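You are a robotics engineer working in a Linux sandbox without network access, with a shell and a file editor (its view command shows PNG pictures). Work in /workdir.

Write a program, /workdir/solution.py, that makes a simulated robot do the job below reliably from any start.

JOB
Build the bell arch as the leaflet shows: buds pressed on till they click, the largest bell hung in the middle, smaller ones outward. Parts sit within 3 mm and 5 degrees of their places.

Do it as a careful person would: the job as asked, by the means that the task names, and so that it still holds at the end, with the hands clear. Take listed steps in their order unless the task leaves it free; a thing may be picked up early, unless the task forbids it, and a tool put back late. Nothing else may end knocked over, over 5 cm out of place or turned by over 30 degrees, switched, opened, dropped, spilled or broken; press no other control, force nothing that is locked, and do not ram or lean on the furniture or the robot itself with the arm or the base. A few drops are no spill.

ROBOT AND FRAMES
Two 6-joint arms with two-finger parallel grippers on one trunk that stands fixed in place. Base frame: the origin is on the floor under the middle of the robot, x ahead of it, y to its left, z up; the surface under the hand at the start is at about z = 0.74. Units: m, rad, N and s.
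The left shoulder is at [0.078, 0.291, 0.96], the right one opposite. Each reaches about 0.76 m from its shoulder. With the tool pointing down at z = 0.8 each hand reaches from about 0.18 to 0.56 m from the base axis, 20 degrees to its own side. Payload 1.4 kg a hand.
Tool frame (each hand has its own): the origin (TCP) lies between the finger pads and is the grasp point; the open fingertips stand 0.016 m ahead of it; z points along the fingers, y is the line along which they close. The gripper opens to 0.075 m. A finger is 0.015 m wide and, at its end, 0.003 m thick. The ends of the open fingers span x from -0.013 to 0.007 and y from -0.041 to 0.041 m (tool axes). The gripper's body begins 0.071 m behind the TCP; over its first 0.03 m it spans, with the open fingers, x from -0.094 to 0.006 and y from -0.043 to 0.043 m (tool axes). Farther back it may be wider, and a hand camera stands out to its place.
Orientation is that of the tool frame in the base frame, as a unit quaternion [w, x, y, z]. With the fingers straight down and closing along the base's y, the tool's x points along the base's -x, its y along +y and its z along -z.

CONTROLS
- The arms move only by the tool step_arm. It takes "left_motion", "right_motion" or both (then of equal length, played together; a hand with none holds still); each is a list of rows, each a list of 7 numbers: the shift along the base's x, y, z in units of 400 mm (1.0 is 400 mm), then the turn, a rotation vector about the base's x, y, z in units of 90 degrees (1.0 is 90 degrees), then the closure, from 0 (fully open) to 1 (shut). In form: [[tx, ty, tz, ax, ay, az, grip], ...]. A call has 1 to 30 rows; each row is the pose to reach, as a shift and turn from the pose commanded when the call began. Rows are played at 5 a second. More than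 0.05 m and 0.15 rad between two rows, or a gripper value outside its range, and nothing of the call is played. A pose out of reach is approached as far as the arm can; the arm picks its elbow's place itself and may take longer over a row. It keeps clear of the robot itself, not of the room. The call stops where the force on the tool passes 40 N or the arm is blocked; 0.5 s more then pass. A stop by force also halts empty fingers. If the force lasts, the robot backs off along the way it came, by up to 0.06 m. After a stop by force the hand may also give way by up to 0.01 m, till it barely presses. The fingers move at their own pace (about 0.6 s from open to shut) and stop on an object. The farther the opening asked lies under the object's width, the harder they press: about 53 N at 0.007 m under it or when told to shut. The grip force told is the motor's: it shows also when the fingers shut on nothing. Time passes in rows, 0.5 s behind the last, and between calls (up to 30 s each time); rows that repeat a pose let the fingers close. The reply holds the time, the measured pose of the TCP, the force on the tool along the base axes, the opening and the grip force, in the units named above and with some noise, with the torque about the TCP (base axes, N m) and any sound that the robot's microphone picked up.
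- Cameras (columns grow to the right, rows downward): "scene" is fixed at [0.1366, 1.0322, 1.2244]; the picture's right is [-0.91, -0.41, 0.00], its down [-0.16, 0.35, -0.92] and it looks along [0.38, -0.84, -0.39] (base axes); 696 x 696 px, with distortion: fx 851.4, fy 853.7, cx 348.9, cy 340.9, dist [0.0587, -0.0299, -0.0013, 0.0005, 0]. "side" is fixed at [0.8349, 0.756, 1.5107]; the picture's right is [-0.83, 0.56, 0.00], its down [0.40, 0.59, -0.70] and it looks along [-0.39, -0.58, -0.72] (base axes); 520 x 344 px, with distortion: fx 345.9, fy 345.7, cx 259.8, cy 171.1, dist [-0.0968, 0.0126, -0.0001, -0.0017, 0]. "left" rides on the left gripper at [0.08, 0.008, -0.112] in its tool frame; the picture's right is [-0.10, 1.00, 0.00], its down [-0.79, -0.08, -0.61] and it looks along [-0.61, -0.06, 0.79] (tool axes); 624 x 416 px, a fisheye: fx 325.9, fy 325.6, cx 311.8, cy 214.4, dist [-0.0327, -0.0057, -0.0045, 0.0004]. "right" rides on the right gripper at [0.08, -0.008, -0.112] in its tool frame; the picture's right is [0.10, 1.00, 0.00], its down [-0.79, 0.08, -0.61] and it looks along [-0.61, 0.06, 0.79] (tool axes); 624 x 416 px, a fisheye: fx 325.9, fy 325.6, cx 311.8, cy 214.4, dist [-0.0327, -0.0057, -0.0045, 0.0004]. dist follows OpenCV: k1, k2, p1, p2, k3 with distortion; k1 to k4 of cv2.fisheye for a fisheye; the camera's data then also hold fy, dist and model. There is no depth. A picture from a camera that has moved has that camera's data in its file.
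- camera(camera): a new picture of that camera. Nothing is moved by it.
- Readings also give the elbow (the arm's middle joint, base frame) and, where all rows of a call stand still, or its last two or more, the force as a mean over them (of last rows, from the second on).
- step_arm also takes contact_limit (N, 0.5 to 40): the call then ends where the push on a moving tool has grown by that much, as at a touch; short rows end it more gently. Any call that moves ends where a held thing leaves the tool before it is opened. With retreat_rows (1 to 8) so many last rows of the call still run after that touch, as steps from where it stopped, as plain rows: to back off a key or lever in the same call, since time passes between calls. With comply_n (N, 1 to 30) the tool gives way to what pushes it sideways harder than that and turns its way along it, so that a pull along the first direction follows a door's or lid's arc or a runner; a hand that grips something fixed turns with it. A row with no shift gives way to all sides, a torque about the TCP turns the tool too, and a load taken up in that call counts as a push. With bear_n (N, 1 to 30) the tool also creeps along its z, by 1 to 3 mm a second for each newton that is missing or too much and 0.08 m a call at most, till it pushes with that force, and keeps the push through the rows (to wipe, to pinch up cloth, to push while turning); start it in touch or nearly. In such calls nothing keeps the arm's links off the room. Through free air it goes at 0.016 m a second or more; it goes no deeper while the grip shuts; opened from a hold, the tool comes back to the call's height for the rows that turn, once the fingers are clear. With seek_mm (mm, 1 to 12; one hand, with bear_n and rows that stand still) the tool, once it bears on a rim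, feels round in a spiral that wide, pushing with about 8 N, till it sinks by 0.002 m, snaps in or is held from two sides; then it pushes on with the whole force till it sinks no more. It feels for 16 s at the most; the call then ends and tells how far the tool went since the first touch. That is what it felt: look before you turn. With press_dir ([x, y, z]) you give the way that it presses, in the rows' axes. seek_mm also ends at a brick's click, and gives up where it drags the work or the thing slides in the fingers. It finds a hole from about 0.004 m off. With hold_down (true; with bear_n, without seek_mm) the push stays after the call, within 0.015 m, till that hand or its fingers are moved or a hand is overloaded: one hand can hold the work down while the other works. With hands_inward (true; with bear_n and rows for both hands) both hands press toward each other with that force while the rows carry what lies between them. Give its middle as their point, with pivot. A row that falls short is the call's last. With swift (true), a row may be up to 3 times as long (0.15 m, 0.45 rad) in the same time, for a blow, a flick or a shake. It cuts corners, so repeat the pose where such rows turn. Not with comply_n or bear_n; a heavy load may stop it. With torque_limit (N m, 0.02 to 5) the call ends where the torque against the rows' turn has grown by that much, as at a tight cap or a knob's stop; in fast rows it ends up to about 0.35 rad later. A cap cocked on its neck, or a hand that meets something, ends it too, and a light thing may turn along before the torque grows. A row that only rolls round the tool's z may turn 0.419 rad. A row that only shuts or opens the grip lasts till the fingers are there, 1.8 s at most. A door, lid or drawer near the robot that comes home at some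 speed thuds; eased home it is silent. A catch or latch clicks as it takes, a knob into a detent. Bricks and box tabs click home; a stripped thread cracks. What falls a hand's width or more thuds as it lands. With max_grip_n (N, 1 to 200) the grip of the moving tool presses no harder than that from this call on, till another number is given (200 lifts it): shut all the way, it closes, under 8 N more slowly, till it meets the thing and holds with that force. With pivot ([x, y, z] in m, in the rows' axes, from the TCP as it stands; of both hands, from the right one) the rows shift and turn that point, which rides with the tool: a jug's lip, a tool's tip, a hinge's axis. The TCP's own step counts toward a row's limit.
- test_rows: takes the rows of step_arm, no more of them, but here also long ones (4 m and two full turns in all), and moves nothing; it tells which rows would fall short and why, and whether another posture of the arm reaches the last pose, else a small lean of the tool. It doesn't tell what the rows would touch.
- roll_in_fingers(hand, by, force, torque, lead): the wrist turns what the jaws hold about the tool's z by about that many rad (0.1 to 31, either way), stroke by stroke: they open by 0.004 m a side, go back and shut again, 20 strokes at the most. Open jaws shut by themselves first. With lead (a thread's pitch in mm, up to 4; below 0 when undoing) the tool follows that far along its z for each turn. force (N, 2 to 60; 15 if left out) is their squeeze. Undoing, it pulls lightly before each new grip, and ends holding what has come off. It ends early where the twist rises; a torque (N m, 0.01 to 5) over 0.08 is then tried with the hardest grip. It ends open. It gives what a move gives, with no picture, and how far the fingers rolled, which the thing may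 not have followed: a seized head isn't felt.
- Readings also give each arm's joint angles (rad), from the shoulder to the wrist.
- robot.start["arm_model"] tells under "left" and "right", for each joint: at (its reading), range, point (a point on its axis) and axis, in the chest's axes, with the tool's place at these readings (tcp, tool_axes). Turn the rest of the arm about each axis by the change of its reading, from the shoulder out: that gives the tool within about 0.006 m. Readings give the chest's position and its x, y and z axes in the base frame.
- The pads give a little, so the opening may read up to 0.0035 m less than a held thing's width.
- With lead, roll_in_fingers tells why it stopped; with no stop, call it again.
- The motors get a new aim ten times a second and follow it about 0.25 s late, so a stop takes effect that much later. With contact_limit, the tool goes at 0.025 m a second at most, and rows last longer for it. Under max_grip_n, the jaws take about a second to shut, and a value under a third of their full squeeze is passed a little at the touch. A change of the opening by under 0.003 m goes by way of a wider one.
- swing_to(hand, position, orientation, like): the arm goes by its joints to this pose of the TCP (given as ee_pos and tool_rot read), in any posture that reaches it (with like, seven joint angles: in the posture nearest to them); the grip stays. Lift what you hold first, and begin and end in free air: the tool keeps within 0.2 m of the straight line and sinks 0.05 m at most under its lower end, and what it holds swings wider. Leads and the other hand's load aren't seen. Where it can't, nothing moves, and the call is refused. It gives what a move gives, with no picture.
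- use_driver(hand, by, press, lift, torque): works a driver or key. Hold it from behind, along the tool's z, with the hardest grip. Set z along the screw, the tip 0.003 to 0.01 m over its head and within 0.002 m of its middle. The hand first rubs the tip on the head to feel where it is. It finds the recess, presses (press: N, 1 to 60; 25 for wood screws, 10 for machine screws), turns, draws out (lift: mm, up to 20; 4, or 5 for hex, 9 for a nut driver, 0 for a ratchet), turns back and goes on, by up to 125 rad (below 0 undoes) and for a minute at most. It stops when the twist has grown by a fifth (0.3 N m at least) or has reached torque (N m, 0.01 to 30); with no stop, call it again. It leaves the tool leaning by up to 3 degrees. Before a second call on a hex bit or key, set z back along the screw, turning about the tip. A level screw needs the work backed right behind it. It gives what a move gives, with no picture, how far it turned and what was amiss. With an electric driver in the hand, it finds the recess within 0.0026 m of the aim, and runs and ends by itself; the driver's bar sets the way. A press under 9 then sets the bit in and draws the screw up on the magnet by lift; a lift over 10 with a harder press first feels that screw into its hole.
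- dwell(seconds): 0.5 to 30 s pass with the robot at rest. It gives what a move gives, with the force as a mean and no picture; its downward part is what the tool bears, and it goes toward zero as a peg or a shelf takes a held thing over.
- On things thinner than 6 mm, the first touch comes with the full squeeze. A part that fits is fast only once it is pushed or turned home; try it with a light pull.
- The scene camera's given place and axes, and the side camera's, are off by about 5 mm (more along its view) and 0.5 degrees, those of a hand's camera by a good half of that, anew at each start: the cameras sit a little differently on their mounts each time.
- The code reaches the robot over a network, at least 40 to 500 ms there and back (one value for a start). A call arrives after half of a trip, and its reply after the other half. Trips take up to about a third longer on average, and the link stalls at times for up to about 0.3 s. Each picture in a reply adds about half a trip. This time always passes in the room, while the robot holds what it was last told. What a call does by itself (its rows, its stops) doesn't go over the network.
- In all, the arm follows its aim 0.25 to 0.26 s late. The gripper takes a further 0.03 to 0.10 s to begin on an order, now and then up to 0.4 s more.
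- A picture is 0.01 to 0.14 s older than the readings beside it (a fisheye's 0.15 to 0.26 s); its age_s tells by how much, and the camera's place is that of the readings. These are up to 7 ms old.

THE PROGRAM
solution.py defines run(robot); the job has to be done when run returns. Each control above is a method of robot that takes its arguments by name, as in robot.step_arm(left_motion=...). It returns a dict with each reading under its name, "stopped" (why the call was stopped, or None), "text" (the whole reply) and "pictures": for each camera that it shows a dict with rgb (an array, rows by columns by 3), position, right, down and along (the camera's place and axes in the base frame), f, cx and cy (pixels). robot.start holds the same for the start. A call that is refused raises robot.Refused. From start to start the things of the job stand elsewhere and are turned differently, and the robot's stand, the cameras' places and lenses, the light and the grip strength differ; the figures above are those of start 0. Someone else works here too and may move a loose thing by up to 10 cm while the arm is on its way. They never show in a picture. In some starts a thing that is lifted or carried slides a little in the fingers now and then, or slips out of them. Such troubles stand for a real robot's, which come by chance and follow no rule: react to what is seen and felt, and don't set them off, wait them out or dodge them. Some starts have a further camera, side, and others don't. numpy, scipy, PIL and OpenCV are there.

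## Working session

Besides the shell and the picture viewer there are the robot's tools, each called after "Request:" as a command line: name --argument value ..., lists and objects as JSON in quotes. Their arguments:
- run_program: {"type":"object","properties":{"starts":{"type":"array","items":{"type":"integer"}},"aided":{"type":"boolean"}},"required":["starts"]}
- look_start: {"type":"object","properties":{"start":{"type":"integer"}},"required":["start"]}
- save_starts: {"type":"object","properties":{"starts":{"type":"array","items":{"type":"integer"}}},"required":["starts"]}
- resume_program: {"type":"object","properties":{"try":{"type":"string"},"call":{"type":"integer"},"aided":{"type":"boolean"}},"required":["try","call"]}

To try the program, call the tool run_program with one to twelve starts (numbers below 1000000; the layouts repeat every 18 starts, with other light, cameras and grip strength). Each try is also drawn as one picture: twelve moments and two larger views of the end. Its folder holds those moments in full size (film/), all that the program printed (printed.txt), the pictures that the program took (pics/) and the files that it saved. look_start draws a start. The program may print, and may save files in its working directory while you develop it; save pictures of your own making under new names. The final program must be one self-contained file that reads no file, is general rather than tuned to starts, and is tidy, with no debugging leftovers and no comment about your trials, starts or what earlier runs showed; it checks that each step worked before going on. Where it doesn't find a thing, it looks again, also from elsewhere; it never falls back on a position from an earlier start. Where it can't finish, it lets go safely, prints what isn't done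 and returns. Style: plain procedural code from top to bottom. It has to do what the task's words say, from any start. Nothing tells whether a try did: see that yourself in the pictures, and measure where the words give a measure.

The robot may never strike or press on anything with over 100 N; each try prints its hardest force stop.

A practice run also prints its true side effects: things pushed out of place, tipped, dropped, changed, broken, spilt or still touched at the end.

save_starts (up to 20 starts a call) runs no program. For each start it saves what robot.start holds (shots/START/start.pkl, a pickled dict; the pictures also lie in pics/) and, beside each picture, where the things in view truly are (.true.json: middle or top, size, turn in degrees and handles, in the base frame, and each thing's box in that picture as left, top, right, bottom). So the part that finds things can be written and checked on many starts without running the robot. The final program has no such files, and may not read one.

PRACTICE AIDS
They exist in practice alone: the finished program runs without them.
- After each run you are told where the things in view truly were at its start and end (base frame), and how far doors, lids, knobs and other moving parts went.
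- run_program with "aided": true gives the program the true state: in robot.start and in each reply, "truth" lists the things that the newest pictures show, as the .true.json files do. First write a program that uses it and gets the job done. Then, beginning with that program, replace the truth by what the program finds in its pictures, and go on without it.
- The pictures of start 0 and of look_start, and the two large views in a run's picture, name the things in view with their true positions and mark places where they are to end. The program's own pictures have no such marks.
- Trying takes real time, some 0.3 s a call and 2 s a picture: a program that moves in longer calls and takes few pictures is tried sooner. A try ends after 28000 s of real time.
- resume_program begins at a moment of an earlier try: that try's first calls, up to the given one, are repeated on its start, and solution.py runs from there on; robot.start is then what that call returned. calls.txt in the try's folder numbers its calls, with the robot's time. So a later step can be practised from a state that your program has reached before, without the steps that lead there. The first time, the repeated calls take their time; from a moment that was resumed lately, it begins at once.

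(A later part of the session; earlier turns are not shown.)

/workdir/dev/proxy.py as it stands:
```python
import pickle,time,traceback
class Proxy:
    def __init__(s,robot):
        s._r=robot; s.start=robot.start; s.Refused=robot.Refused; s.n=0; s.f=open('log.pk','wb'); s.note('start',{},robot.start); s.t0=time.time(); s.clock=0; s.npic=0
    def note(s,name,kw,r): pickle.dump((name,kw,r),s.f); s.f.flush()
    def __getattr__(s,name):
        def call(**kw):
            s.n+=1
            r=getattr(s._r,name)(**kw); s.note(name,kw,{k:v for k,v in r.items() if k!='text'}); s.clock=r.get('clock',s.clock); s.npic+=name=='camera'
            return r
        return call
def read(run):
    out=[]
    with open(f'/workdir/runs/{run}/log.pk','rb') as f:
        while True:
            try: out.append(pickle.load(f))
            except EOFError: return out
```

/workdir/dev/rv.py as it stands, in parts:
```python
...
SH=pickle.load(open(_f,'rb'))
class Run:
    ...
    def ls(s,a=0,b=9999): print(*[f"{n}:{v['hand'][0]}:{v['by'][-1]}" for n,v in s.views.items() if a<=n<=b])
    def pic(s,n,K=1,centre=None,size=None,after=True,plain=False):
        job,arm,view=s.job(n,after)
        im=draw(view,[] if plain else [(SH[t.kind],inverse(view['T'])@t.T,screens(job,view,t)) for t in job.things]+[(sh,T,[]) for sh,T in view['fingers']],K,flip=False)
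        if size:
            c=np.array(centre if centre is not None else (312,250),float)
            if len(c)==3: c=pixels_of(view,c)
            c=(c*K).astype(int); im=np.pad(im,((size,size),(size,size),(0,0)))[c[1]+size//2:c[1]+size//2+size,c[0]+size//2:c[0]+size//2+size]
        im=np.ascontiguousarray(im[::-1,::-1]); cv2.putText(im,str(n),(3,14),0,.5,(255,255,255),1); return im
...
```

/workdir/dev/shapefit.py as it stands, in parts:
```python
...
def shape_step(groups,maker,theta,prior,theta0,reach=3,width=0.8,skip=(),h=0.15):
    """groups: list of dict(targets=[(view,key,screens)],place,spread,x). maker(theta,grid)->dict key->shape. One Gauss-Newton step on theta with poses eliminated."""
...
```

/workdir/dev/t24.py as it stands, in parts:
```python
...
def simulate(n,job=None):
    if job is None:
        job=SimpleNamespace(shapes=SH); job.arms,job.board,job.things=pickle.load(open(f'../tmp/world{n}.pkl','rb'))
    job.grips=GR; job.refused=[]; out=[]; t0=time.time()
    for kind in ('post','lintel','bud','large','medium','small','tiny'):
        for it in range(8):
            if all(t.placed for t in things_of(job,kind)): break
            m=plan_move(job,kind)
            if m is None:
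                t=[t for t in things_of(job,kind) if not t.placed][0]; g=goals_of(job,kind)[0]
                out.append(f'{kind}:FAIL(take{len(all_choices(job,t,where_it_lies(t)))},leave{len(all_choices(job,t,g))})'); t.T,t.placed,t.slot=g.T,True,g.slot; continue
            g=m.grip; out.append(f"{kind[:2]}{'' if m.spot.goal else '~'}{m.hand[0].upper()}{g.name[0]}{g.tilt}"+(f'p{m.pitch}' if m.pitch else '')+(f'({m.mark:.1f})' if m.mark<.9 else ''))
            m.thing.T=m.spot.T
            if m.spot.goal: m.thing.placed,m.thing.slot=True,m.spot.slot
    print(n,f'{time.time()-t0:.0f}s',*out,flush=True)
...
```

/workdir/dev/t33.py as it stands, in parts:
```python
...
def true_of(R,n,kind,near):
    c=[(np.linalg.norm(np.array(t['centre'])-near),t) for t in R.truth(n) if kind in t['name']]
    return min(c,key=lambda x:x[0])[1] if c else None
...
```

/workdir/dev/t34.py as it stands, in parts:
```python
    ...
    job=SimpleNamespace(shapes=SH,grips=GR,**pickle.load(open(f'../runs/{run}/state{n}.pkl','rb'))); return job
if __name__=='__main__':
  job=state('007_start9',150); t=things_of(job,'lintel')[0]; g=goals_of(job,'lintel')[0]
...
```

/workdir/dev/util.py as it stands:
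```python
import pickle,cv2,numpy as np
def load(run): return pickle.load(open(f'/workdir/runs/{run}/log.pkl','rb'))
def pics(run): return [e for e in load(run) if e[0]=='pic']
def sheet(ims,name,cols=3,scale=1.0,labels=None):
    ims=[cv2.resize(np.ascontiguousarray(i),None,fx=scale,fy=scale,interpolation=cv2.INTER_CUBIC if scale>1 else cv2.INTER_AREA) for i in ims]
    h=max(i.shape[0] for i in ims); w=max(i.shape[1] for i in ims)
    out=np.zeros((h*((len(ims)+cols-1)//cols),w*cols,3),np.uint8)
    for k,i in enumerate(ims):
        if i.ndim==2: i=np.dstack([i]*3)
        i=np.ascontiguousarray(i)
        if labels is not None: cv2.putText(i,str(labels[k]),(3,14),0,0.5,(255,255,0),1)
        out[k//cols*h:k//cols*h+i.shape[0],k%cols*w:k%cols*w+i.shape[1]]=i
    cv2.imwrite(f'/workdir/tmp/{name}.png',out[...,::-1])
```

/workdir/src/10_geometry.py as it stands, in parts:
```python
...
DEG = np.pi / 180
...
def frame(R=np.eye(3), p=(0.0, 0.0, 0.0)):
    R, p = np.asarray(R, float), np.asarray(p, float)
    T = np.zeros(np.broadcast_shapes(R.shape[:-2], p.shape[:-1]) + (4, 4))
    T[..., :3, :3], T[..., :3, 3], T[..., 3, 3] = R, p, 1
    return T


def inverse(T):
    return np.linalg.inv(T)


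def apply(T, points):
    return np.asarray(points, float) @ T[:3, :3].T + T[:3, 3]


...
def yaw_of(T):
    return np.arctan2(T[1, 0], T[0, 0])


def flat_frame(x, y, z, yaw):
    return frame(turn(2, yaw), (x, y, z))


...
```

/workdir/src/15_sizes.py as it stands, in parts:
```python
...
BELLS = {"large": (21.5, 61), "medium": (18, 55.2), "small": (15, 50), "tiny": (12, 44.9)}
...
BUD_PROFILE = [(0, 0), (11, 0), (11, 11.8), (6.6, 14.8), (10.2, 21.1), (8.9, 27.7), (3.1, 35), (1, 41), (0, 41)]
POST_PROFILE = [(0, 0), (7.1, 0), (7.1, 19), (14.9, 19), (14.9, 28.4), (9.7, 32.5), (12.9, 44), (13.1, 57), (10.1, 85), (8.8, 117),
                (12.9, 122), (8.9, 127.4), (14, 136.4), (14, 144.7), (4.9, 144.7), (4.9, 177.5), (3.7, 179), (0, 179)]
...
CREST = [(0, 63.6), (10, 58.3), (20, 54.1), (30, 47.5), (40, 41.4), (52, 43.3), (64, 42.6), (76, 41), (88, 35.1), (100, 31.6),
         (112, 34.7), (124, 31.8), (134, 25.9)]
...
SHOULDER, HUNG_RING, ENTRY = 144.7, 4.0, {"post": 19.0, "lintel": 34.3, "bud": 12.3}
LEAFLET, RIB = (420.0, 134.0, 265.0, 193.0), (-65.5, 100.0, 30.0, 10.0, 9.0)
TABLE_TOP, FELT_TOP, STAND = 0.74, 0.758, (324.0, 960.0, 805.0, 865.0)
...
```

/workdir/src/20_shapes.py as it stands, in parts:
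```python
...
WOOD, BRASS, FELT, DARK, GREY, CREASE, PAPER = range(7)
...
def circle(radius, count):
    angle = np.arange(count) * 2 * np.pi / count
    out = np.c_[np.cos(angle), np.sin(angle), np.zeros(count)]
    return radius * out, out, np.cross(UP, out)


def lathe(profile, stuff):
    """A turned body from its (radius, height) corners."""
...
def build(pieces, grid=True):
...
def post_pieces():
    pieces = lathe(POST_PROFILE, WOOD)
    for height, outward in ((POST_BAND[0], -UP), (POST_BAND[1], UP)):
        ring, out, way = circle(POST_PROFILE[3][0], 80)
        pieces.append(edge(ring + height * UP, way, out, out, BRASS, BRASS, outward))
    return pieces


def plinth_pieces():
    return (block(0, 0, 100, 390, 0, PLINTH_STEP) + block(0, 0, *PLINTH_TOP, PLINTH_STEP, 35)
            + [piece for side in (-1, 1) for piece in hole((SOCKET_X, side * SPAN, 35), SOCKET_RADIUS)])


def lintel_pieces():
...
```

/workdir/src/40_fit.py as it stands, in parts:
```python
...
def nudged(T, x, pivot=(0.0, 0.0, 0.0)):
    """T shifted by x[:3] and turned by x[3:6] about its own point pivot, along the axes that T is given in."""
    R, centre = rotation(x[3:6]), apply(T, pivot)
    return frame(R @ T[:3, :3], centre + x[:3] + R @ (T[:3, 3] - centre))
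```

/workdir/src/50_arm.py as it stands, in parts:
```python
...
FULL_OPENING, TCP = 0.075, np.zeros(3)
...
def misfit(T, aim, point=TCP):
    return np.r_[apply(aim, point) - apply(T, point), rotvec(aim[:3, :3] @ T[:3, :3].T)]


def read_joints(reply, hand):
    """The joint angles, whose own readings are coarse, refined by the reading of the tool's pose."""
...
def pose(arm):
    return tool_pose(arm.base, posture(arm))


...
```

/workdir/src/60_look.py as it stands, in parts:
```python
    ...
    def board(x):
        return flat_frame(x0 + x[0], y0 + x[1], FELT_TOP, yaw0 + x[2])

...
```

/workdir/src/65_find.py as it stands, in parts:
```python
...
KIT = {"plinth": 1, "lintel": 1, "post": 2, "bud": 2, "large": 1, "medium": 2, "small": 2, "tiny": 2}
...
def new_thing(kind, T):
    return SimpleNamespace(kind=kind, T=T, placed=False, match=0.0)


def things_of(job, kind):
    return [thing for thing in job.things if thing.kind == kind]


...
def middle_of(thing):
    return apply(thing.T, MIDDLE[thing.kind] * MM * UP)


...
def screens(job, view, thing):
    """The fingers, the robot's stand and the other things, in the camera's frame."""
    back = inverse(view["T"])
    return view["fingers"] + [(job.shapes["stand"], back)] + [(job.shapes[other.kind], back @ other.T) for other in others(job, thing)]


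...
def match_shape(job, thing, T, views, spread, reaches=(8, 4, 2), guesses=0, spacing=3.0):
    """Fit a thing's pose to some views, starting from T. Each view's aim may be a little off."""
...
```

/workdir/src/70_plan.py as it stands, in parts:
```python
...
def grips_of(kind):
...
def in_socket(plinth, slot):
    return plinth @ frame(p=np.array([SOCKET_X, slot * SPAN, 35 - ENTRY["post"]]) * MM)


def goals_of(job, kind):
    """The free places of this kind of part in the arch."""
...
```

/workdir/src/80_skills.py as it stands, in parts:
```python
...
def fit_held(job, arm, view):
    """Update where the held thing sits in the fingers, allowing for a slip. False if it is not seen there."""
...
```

View /workdir/tmp/a.png

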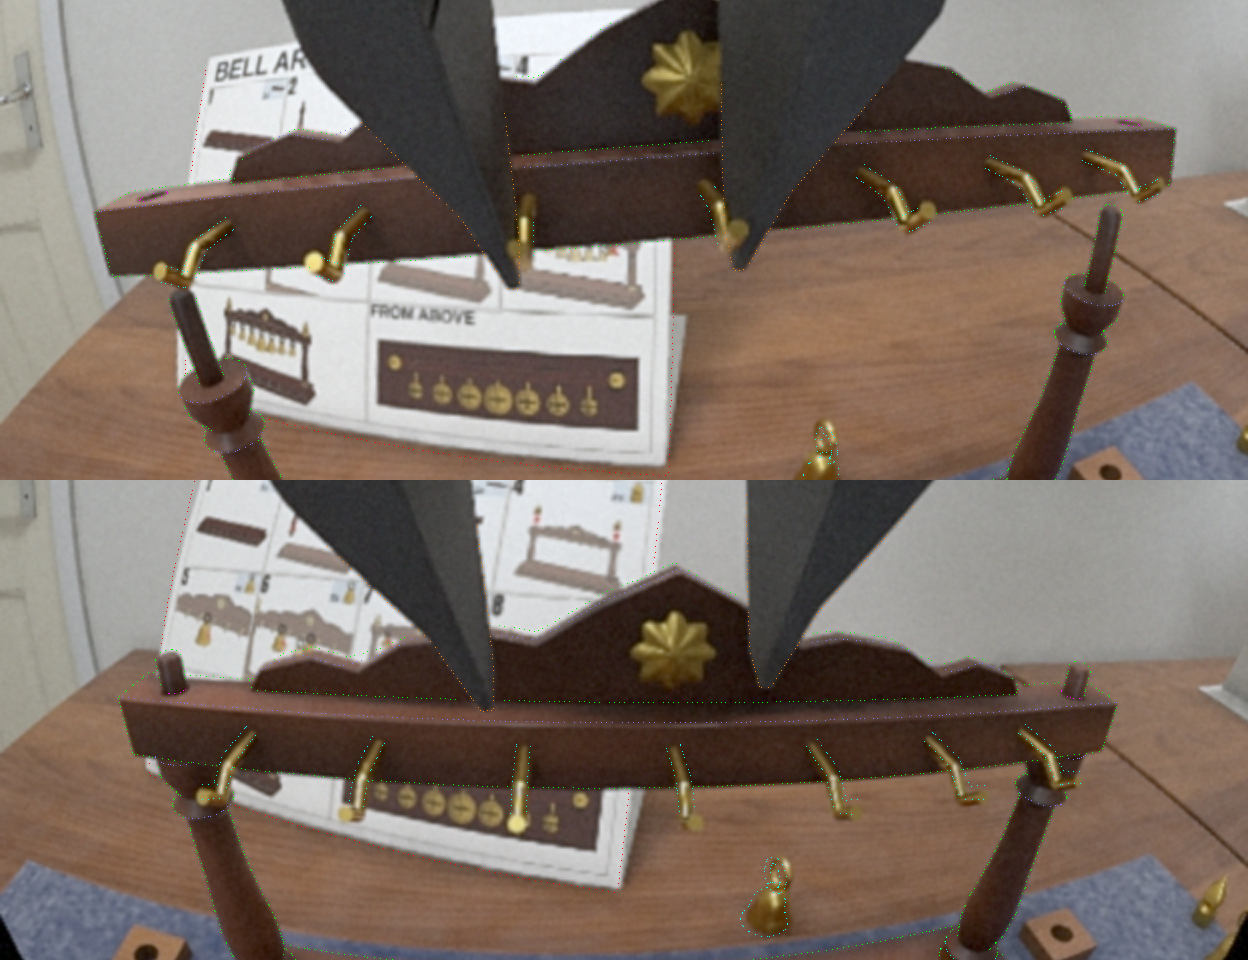

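```bash
cd /workdir/dev; cat > t44.py <<'E'
# joint shape refit on the assembled arch
from rv import *
from shapefit import shape_step
import lib
G=lib.__dict__
names=[]; th0=[]; prior=[]
def P(n,v,p=1.0): names.append(n); th0.append(v); prior.append(p)
P('barw',22,1);P('barh',22,1);P('len',370,.3);P('bore',5.2,.5);P('cx0',2.5,1.5);P('cx1',10,1.5);P('lz',0,.7);P('bz',0,.7)
for i,(y,z) in enumerate(CREST):
    P(f'cz{i}',z,1.2)
    if i: P(f'cy{i}',y,1.5)
P('hz0',14.5);P('hx1',-29);P('hx2',-38.5);P('hz2',9.3);P('hx3',-48);P('hz3',15);P('pitch',43,.3);P('wire',2,.3)
for i in range(3,17): P(f'pr{i}',POST_PROFILE[i][0],.4);P(f'pz{i}',POST_PROFILE[i][1],1.0)
P('sockx',0,.7);P('ptx',85.8,1);P('pty',376,1);P('step',13,1);P('sockr',7.8,.3);P('span',165,.3)
for i in range(2,8): P(f'br{i}',BUD_PROFILE[i][0],.3);P(f'bzz{i}',BUD_PROFILE[i][1],.7)
th0=np.array(th0,float); prior=np.array(prior,float)
def moved(pieces,dx,dz):
    for p in pieces:
        for k in('edges','wires'):
            if k in p: p[k]=p[k].copy(); p[k][:,0]+=dx; p[k][:,2]+=dz
        if 'cones' in p: p['cones']=p['cones'].copy(); p['cones'][:,1]+=dz
    return pieces
def maker(th,grid):
    v=dict(zip(names,th))
    G['BAR']=(v['barw'],v['barh']); G['BORE_RADIUS']=v['bore']; G['CREST_X']=(v['cx0'],v['cx1']); G['SPAN']=v['span']
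    G['CREST']=[(v.get(f'cy{i}',0),v[f'cz{i}']) for i in range(13)]
    G['HOOK']=[(-v['barw']/2,v['hz0']),(v['hx1'],v['hz0']),(v['hx2'],v['hz2']),(v['hx3'],v['hz3'])]; G['HOOK_PITCH']=v['pitch']; G['HOOK_WIRE']=v['wire']
    pp=list(POST_PROFILE); 
    for i in range(3,17): pp[i]=(v[f'pr{i}'],v[f'pz{i}'])
    pp[2]=(pp[2][0],pp[3][1]); pp[14]=(pp[14][0],pp[13][1]); pp[17]=(0,pp[16][1]); G['POST_PROFILE']=pp
    G['PLINTH_TOP']=(v['ptx'],v['pty']); G['PLINTH_STEP']=v['step']; G['SOCKET_RADIUS']=v['sockr']; G['SOCKET_X']=18+v['sockx']
    bp=list(BUD_PROFILE)
    for i in range(2,8): bp[i]=(v[f'br{i}'],v[f'bzz{i}'])
    bp[1]=(bp[2][0],0); bp[8]=(0,bp[7][1])
    S=dict(lintel=build(moved(lintel_pieces(),0,v['lz']),grid),post=build(post_pieces(),grid),plinth=build(moved(plinth_pieces(),-v['sockx'],0),grid),bud=build(moved(lathe(bp,BRASS),0,v['bz']),grid))
    S['freelintel']=build(lintel_pieces(),grid); S['freebud']=build(lathe(bp,BRASS),grid); S['freepost']=S['post']
    return S
groups=[]
for run in ('008_start9','008_start10','008_start15'):
    R=Run(run); last=None
    for n,v in R.views.items():
        if 'after' not in v or v['by'][-1] not in('line_up','put_in','take','do_move','set_down'): continue
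        job,arm,view=R.job(n,True)
        if any(t.placed for t in job.things if t.kind in BELLS): break
        view={k:view[k] for k in('lens','T','rgb','stuff','usable','fingers')}
        back=inverse(view['T']); pl=things_of(job,'plinth')[0]; parts=[(pl,pl.T)]
        for t in job.things:
            if t.placed: parts.append((t,in_socket(pl.T,t.slot) if t.kind=='post' else pl.T@frame(p=(.018,t.slot*.165,.1607+.022*(t.kind=='bud')))))
        if v['by'][-1] in('line_up','put_in'):
            if last is not None and np.linalg.norm(last-view['T'][:3,3])<.012: continue
            last=view['T'][:3,3]
            def place(x,parts=parts,back=back,c=frame(p=apply(pose(arm),TCP))):
                D=nudged(c,x)@inverse(c)
                return [back@D@T@frame(p=(x[6+2*i],x[7+2*i],0)) for i,(t,T) in enumerate(parts)]
            groups.append(dict(targets=[(view,t.kind,screens(job,view,t)) for t,T in parts],place=place,spread=[.002]*3+[.006]*3+[1e-5]*2+[.0004]*(2*len(parts)-2),x=None,n=(run,n)))
        t=arm.held
        if v['by'][-1]=='take': t=min((t for t in job.things if not t.placed and t.kind!='leaflet'),key=lambda t:np.linalg.norm(middle_of(t)-pose(arm)[:3,3]))
        if t is not None and t.kind in('lintel','bud','post'):
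            free=v['by'][-1]!='take'; T=t.T if free else flat_frame(*t.T[:3,3],yaw_of(t.T))
            groups.append(dict(targets=[(view,'free'+t.kind,screens(job,view,t))],place=lambda x,T=T,back=back:[back@nudged(T,x)],spread=[.002]*3+([.04]*3 if free else [.004,.004,.02]),x=None,n=(run,n,t.kind)))
    del R
print(len(groups),flush=True)
th=th0.copy()
for it in range(4):
    th,m,sd=shape_step(groups,maker,th,prior,th0,reach=3,width=1.0 if it<2 else .8); print(it,round(m,3),flush=True)
print(*[f'{n} {a:.1f}>{b:.2f}' for n,a,b,s in zip(names,th0,th,sd) if abs(a-b)>.12],sep=' | ')
pickle.dump((names,th),open('../tmp/t44.pkl','wb'))
E
timeout 570 python t44.py
```

```text
117
0 0.519
1 0.533
2 0.534
3 0.536
barw 22.0>21.82 | barh 22.0>21.47 | cx0 2.5>2.73 | lz 0.0>0.60 | bz 0.0>0.42 | cz0 63.6>63.07 | cz1 58.3>58.04 | cz2 54.1>53.20 | cy2 20.0>20.41 | cy3 30.0>29.53 | cz4 41.4>40.23 | cy4 40.0>40.12 | cz5 43.3>42.99 | cy5 52.0>54.47 | cz6 42.6>41.89 | cy6 64.0>63.63 | cz7 41.0>39.47 | cy7 76.0>79.75 | cz8 35.1>33.90 | cy8 88.0>89.16 | cz9 31.6>30.43 | cy9 100.0>95.92 | cz10 34.7>34.22 | cy10 112.0>110.48 | cz11 31.8>29.75 | cy11 124.0>128.33 | cz12 25.9>24.79 | cy12 134.0>133.59 | hz0 14.5>13.32 | hx1 -29.0>-29.54 | hz2 9.3>7.55 | hx3 -48.0>-48.15 | hz3 15.0>14.74 | wire 2.0>1.73 | pr3 14.9>14.48 | pr4 14.9>15.03 | pz4 28.4>29.22 | pr5 9.7>9.44 | pz5 32.5>32.67 | pz6 44.0>45.31 | pr7 13.1>12.97 | pz7 57.0>56.06 | pr8 10.1>9.85 | pz8 85.0>86.18 | pr9 8.8>8.66 | pz9 117.0>117.25 | pz10 122.0>122.46 | pr11 8.9>8.44 | pz11 127.4>127.94 | pr12 14.0>13.39 | pz12 136.4>136.17 | pr14 4.9>4.62 | pr15 4.9>4.77 | pz15 177.5>176.42 | pz16 179.0>178.78 | pty 376.0>376.97 | step 13.0>13.19 | sockr 7.8>8.07 | span 165.0>165.41 | br2 11.0>10.66 | bzz2 11.8>12.50 | bzz3 14.8>15.23 | bzz5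 27.7>27.99 | br6 3.1>2.92 | bzz6 35.0>35.36
```

```bash
cd /workdir; python - <<'E'
import re
s=open('src/15_sizes.py').read()
a=s.index('BUD_PROFILE'); b=s.index('LEAFLET, RIB')
s=s[:a]+'''BUD_PROFILE = [(0, 0), (10.7, 0), (10.7, 12.5), (6.6, 15.2), (10.2, 21.1), (8.9, 28), (2.9, 35.4), (1, 41), (0, 41)]
POST_PROFILE = [(0, 0), (7.1, 0), (7.1, 19), (14.5, 19), (15, 29.2), (9.4, 32.7), (12.9, 45.3), (13, 56), (9.9, 86), (8.7, 117.2),
                (12.9, 122.5), (8.5, 128), (13.4, 136.2), (14, 144.7), (4.7, 144.7), (4.7, 176.4), (3.7, 178.8), (0, 178.8)]
POST_BAND = (19.3, 27.6)
PLINTH_STEP, PLINTH_TOP, SOCKET_X, SOCKET_RADIUS, SPAN = 13.2, (85.8, 377.0), 18.0, 8.0, 165.2
BAR, BORE_RADIUS, CREST_X = (21.8, 21.7), 5.2, (2.7, 10.0)
CREST = [(0, 63.3), (10, 58.2), (20.4, 53.4), (29.5, 47.7), (40.1, 40.4), (54.5, 43.2), (63.6, 42.1), (79.8, 39.7), (89.2, 34.1),
         (95.9, 30.6), (110.5, 34.4), (128.3, 30), (133.6, 25)]
HOOK, HOOK_PITCH, HOOK_WIRE = [(-11, 13.5), (-29.5, 13.5), (-38.5, 7.8), (-48.1, 14.9)], 43.0, 1.75
SHOULDER, HUNG_RING, ENTRY = 145.1, 2.8, {"post": 19.0, "lintel": 33.7, "bud": 12.0}
'''+s[b:]
open('src/15_sizes.py','w').write(s)
E
cd dev; cat > t43.py <<'E'
from rv import *
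from t33 import true_of
for run in ('008_start9','008_start10','008_start15'):
    R=Run(run); first=None
    for n,v in R.views.items():
        if 'after' not in v: continue
        job,arm,view=R.job(n)
        if v['by'][-1]=='put_in' and things_of(job,'lintel')[0].T[2,3]>.9 and not any(t.placed for t in things_of(job,'large')):
            L=things_of(job,'lintel')[0]; T=goals_of(job,'lintel')[0].T if not L.placed else L.T
            f=match_shape(job,L,T,[view],[.002]*3+[.03]*3,(12,6,3,2),100); print(' seated',n,(misfit(T,f['T'])*[1e3,1e3,1e3,57,57,57]).round(1),round(f['match'],2))
        if arm.held is None or arm.held.kind!='lintel' or arm.opening<.02: continue
        if first is not None: arm.first_grasp=first
        fit_held(job,arm,view); first=arm.first_grasp
        T=arm.held.T; t=true_of(R,n,'lintel',T[:3,3]); e=(apply(T,(-.0195,0,.032))-t['centre'])*1000
        f=match_shape(job,arm.held,T,[view],[.002]*3+[.06]*3,(6,3,2,2),0)
        print(run[-2:],n,v['by'][-1],'pitch %.1f roll %.1f'%(-np.arcsin(T[2,0])/DEG,np.arcsin(T[2,1])/DEG),'true',t.get('tilt'),e.round(1),'m%.2f'%arm.held.match,'free %.1f %.1f'%(-np.arcsin(f['T'][2,0])/DEG,np.arcsin(f['T'][2,1])/DEG),(apply(f['T'],(-.0195,0,.032))-t['centre'])*1000,'m%.2f'%f['match'])
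E
python t43.py
```

```text
t9 103 do_move pitch 0.3 roll 1.5 true 3 [-0.4 -0.8  4.3] m0.57 free 0.3 1.5 [-0.42 -0.87  4.36] m0.57
t9 108 line_up pitch 2.4 roll -0.2 true 4 [ 0.2 -0.6  3.4] m0.65 free 2.5 -0.2 [ 0.22 -0.64  3.42] m0.65
t9 113 line_up pitch 2.9 roll 0.9 true 5 [-1.2 -0.9  3.3] m0.64 free 2.9 0.9 [-1.24 -0.87  3.32] m0.64
t9 130 line_up pitch -2.2 roll 4.1 true 4 [-1.5 -2.5  3.5] m0.61 free -2.2 4.1 [-1.54 -2.55  3.5 ] m0.65
t9 133 line_up pitch 0.3 roll -0.4 true 2 [-0.  -0.7  2.5] m0.67 free 0.3 -0.4 [-0.03 -0.68  2.5 ] m0.67
 seated 141 [-1.3 -1.2 -1.7  0.  -1.2 -0.4] 0.54
 seated 170 [ 0.8 -0.   2.3  0.4  0.3 -0.1] 0.42
 seated 198 [ 0.3  0.4 -0.5 -0.3  0.6  0. ] 0.54
 seated 226 [-2.6 -2.2  0.7 -0.1  0.9 -0.4] 0.52
10 105 do_move pitch 0.4 roll 0.5 true 2 [2.5 0.6 4. ] m0.57 free 0.4 0.5 [2.53 0.61 4.03] m0.57
10 108 line_up pitch 2.3 roll 0.2 true 4 [3.1 1.6 1.7] m0.63 free 2.3 0.2 [3.1  1.56 1.72] m0.63
10 113 line_up pitch 0.5 roll 0.5 true 2 [ 1.8 -0.7  3.2] m0.61 free 0.5 0.5 [ 1.82 -0.7   3.25] m0.61
10 115 line_up pitch 1.0 roll -0.0 true 3 [ 2.4 -0.7  2.9] m0.62 free 1.0 -0.0 [ 2.37 -0.72  2.87] m0.62
 seated 124 [ 0.5  0.7 -2.  -0.1 -1.2  0.2] 0.52
 seated 153 [ 0.8 -2.6  0.4 -0.2 -0.8 -0.1] 0.44
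 seated 184 [-0.7  0.5  2.3 -0.3  0.8  0.1] 0.47
 seated 206 [-0.5 -0.1  0.8 -0.   0.9 -0.1] 0.49
15 172 do_move pitch 1.3 roll 1.4 true 3 [-0.   1.5  3.1] m0.51 free 1.4 1.4 [-0.    1.48  3.09] m0.51
15 177 line_up pitch 2.8 roll 0.6 true 4 [0.1 0.3 0.6] m0.57 free 2.9 0.6 [0.13 0.27 0.64] m0.57
15 181 line_up pitch 2.1 roll 0.1 true 3 [-0.6  0.3  1.9] m0.57 free 2.2 0.1 [-0.6   0.33  1.94] m0.57
 seated 196 [-0.3 -1.2 -2.4  0.  -0.7 -0.3] 0.53
 seated 245 [ 0.8 -2.1  0.9  0.2  0.2 -0.1] 0.48
 seated 274 [ 0.1 -0.1  0.9 -0.2  0.  -0. ] 0.47
 seated 295 [-0.5 -0.1  0.7 -0.1  0.7  0.1] 0.5
```

```bash
cd /workdir/dev; cat > t45.py <<'E'
from rv import *
def trace(run,a,b):
    R=Run(run); v=max(n for n in R.views if n<=a); job,arm,view=R.job(v,True); goal=goals_of(job,arm.held.kind)[0].T; q0=None
    for n in range(a,b+1):
        name,kw,r=R.calls[n]
        if name!='step_arm':
            job,arm,view=R.job(n,True); print(n,'view'); continue
        q=read_joints(r,arm.hand); arm.read=q; T=pose(arm)@arm.grasp; q0=q if q0 is None else q0
        print(n,len(kw[arm.hand+'_motion']),((q-q0)/DEG).round(1),*[(apply(inverse(goal)@T,(0,s*.165,0))*1000-(0,s*165,0)).round(1) for s in(1,-1)],'pitch %.1f'%(-np.arcsin(T[2,0])/DEG),r[arm.hand+'_ft_force'])
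trace('008_start9',114,122); print(); trace('008_start10',116,122); print(); trace('008_start15',182,193)
E
python t45.py
```

```text
114 3 [0. 0. 0. 0. 0. 0.] [-2.4  1.  42.9] [-1.2  1.  41. ] pitch 1.8 [3.0, -1.9, -2.9]
115 3 [ 0.   0.   0.1 -0.4  0.1 -0.4] [-0.2  0.7 43.3] [-0.8  0.7 40.7] pitch 1.5 [0.9, -1.2, -3.4]
116 3 [-0.   0.1  0.  -0.4  0.1 -0.4] [-0.3  0.3 43.2] [-0.5  0.3 41. ] pitch 1.5 [-0.2, 0.5, -2.7]
117 3 [ 0.   0.   0.1 -0.9  0.1 -0.3] [ 1.2 -0.8 43.4] [ 1.  -0.8 43. ] pitch 1.1 [0.5, -1.1, -2.9]
118 3 [ 0.   0.   0.1 -0.1  0.  -0.3] [-1.5  1.3 43.1] [-1.6  1.3 40.3] pitch 1.8 [0.0, 0.4, -3.8]
119 3 [-0.   0.   0.  -0.1  0.2  0. ] [-2.   1.3 43.1] [-0.1  1.3 40.7] pitch 1.6 [-0.6, 0.7, -4.2]
120 5 [ 0.   1.8  0.2 -2.   0.2  0.8] [ 2.2 -2.8 31.6] [ 8.2 -2.8 31.3] pitch 1.7 [-4.4, 3.5, -0.5]
121 5 [-0.1  3.2 -0.  -1.7  2.3 -0.3] [ 5.2  3.  31.4] [10.4  3.5 14.6] pitch 1.7 [-4.1, 3.0, -1.6]
122 6 [-0.3 -1.3  8.  -9.7  2.5 -1.2] [ 4.2  4.2 24.3] [ 4.7  4.3 18.5] pitch -1.8 [3.3, -2.8, 4.4]
Traceback (most recent call last):
  File "/workdir/dev/t45.py", line 10, in <module>
    trace('008_start9',114,122); print(); trace('008_start10',116,122); print(); trace('008_start15',182,193)
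                                          ~~~~~^^^^^^^^^^^^^^^^^^^^^^^
  File "/workdir/dev/t45.py", line 3, in trace
    R=Run(run); v=max(n for n in R.views if n<=a); job,arm,view=R.job(v,True); goal=goals_of(job,arm.held.kind)[0].T; q0=None
                                                                                                 ^^^^^^^^^^^^^
AttributeError: 'NoneType' object has no attribute 'kind'
```

```bash
cd /workdir/dev; cat > t41.py <<'E'
from rv import *
from t33 import true_of
R=Run('008_start15'); R.ls(58,142); ims=[]
for n in [n for n,v in R.views.items() if 58<n<140 and v['by'][-1]=='line_up'][1::2][:4]:
    job,arm,view=R.job(n,True); T=arm.held.T; t=true_of(R,n,'post',T[:3,3])
    print(n,'tilt est',(T[:2,2]/DEG).round(1),'true',t.get('tilt'),'tip-goal',(T[:3,3]-goals_of(job,'post')[0].T[:3,3])*1000, 'plinth tilt',things_of(job,'plinth')[0].T[:2,2]/DEG)
    ims.append(R.pic(n,8,size=400,centre=T[:3,3]-(0,0,.005)))
sheet(ims,'a',4,1)
E
python t41.py | cut -c1-400
```

```text
58:l:put_in 61:r:take 63:r:take 68:r:do_move 70:r:line_up 74:r:line_up 87:r:line_up 96:r:line_up 110:r:line_up 121:r:line_up 133:r:line_up 142:r:put_in
74 tilt est [1.1 0.9] true 1 tip-goal [ 3.56  1.48 28.51] plinth tilt [ 0.12 -0.2 ]
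96 tilt est [ 0.2 -0.2] true 0 tip-goal [ 1.61 -1.2  24.07] plinth tilt [ 0.02 -0.31]
121 tilt est [-0.3 -0. ] true 1 tip-goal [ 4.49  1.42 26.72] plinth tilt [ 0.09 -0.12]
```

View /workdir/tmp/a.png

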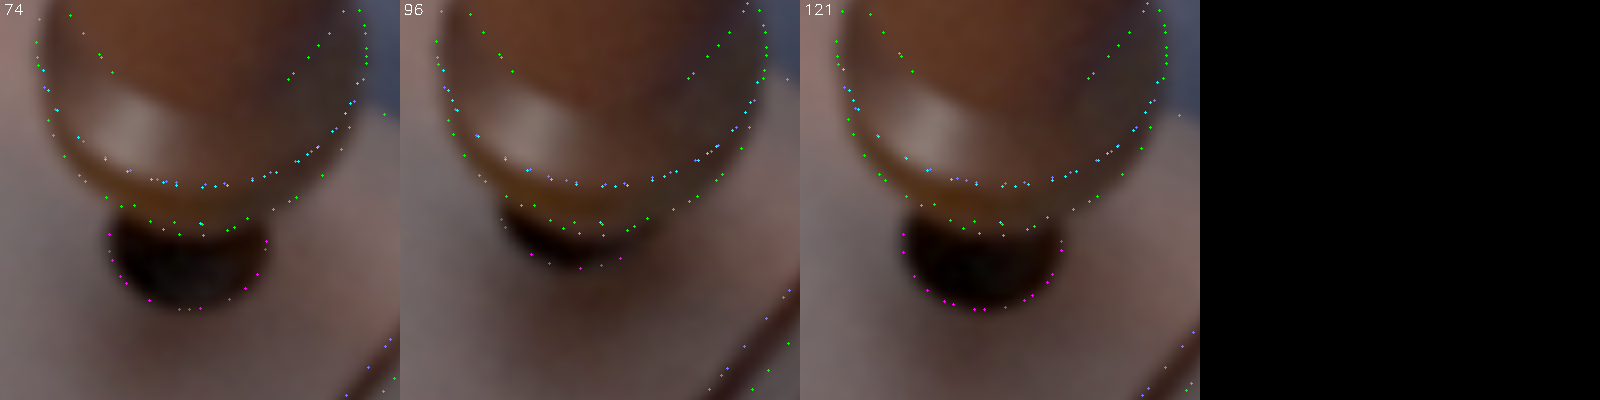

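```bash
cd /workdir
cd dev; cat > top.py <<'E'
from rv import *
GR={k:grips_of(k) for k in list(KIT)[1:]}
def load_world(n):
    job=SimpleNamespace(shapes=SH,grips=GR,refused=[]); job.arms,job.board,job.things=pickle.load(open(f'../tmp/world{n}.pkl','rb'))
    for t in job.things: vars(t).update({k:v for k,v in vars(new_thing(t.kind,t.T)).items() if k not in vars(t)})
    return job
def top(job,label='',extra=(),K=520):
    im=np.full((int(.75*K),int(1.35*K),3),(190,150,110),np.uint8)
    def px(p): p=np.atleast_2d(p); return np.c_[(.85-p[:,1])*K,(.87-p[:,0])*K].astype(np.int32)
    def poly(T,x,y,c,fill=True):
        P=px(apply(T,[(a*x,b*y,0) for a,b in((1,1),(1,-1),(-1,-1),(-1,1))])); cv2.fillPoly(im,[P],c) if fill else cv2.polylines(im,[P],True,c)
    poly(job.board,.16,.43,(90,110,170)); poly(frame(),.162,.48,(60,60,60))
    for s in(1,-1):
        poly(job.board@frame(p=(.1,s*.26,0)),.02,.02,(160,110,60)); poly(job.board@frame(p=(-.0655,s*.1,0)),.015,.005,(160,110,60))
        for r in(.535,.655): cv2.circle(im,tuple(px(np.array([.06,s*.3,0]))[0].tolist()),int(r*K),(220,220,220))
    for t in job.things:
        c={'plinth':(90,30,20),'lintel':(130,40,30),'post':(20,20,20),'leaflet':(255,255,255),'bud':(255,120,0)}.get(t.kind,(255,230,0))
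        if t.kind=='plinth':
            poly(t.T,.05,.195,c); [cv2.circle(im,tuple(px(apply(t.T,(.018,s*.165,0)))[0].tolist()),4,(0,0,0),-1) for s in(1,-1)]; continue
        for p in px(apply(t.T,SH[t.kind]['spots'][::2])): cv2.circle(im,tuple(p.tolist()),0,c)
    for T,x,y in extra: poly(T,x,y,(0,255,0),False)
    cv2.putText(im,str(label),(4,16),0,.6,(0,0,0),2); return im
if __name__=='__main__': sheet([top(load_world(int(a)),a) for a in sys.argv[1:]],'a',2,1)
E
python top.py 7 14 2 12 13 11; grep -A16 -e '--- 7 ' -e '--- 14 ' ../tmp/layouts.txt | grep -e plinth -e board
```

```text
   blue felt board    [0.412, 0.207, 0.755] [0.86, 0.32, 0.031] -90.0 0
   rosewood plinth    [0.614, 0.083, 0.772] [0.39, 0.1, 0.035] 8.0 4
   blue felt board    [0.319, 0.244, 0.755] [0.86, 0.32, 0.031] -88.0 0
   blue felt board    [0.468, 0.174, 0.755] [0.86, 0.32, 0.031] -91.0 0
   rosewood plinth    [0.589, 0.158, 0.775] [0.39, 0.1, 0.035] 88.0 0
   blue felt board    [0.413, 0.049, 0.755] [0.86, 0.32, 0.031] -92.0 0
```

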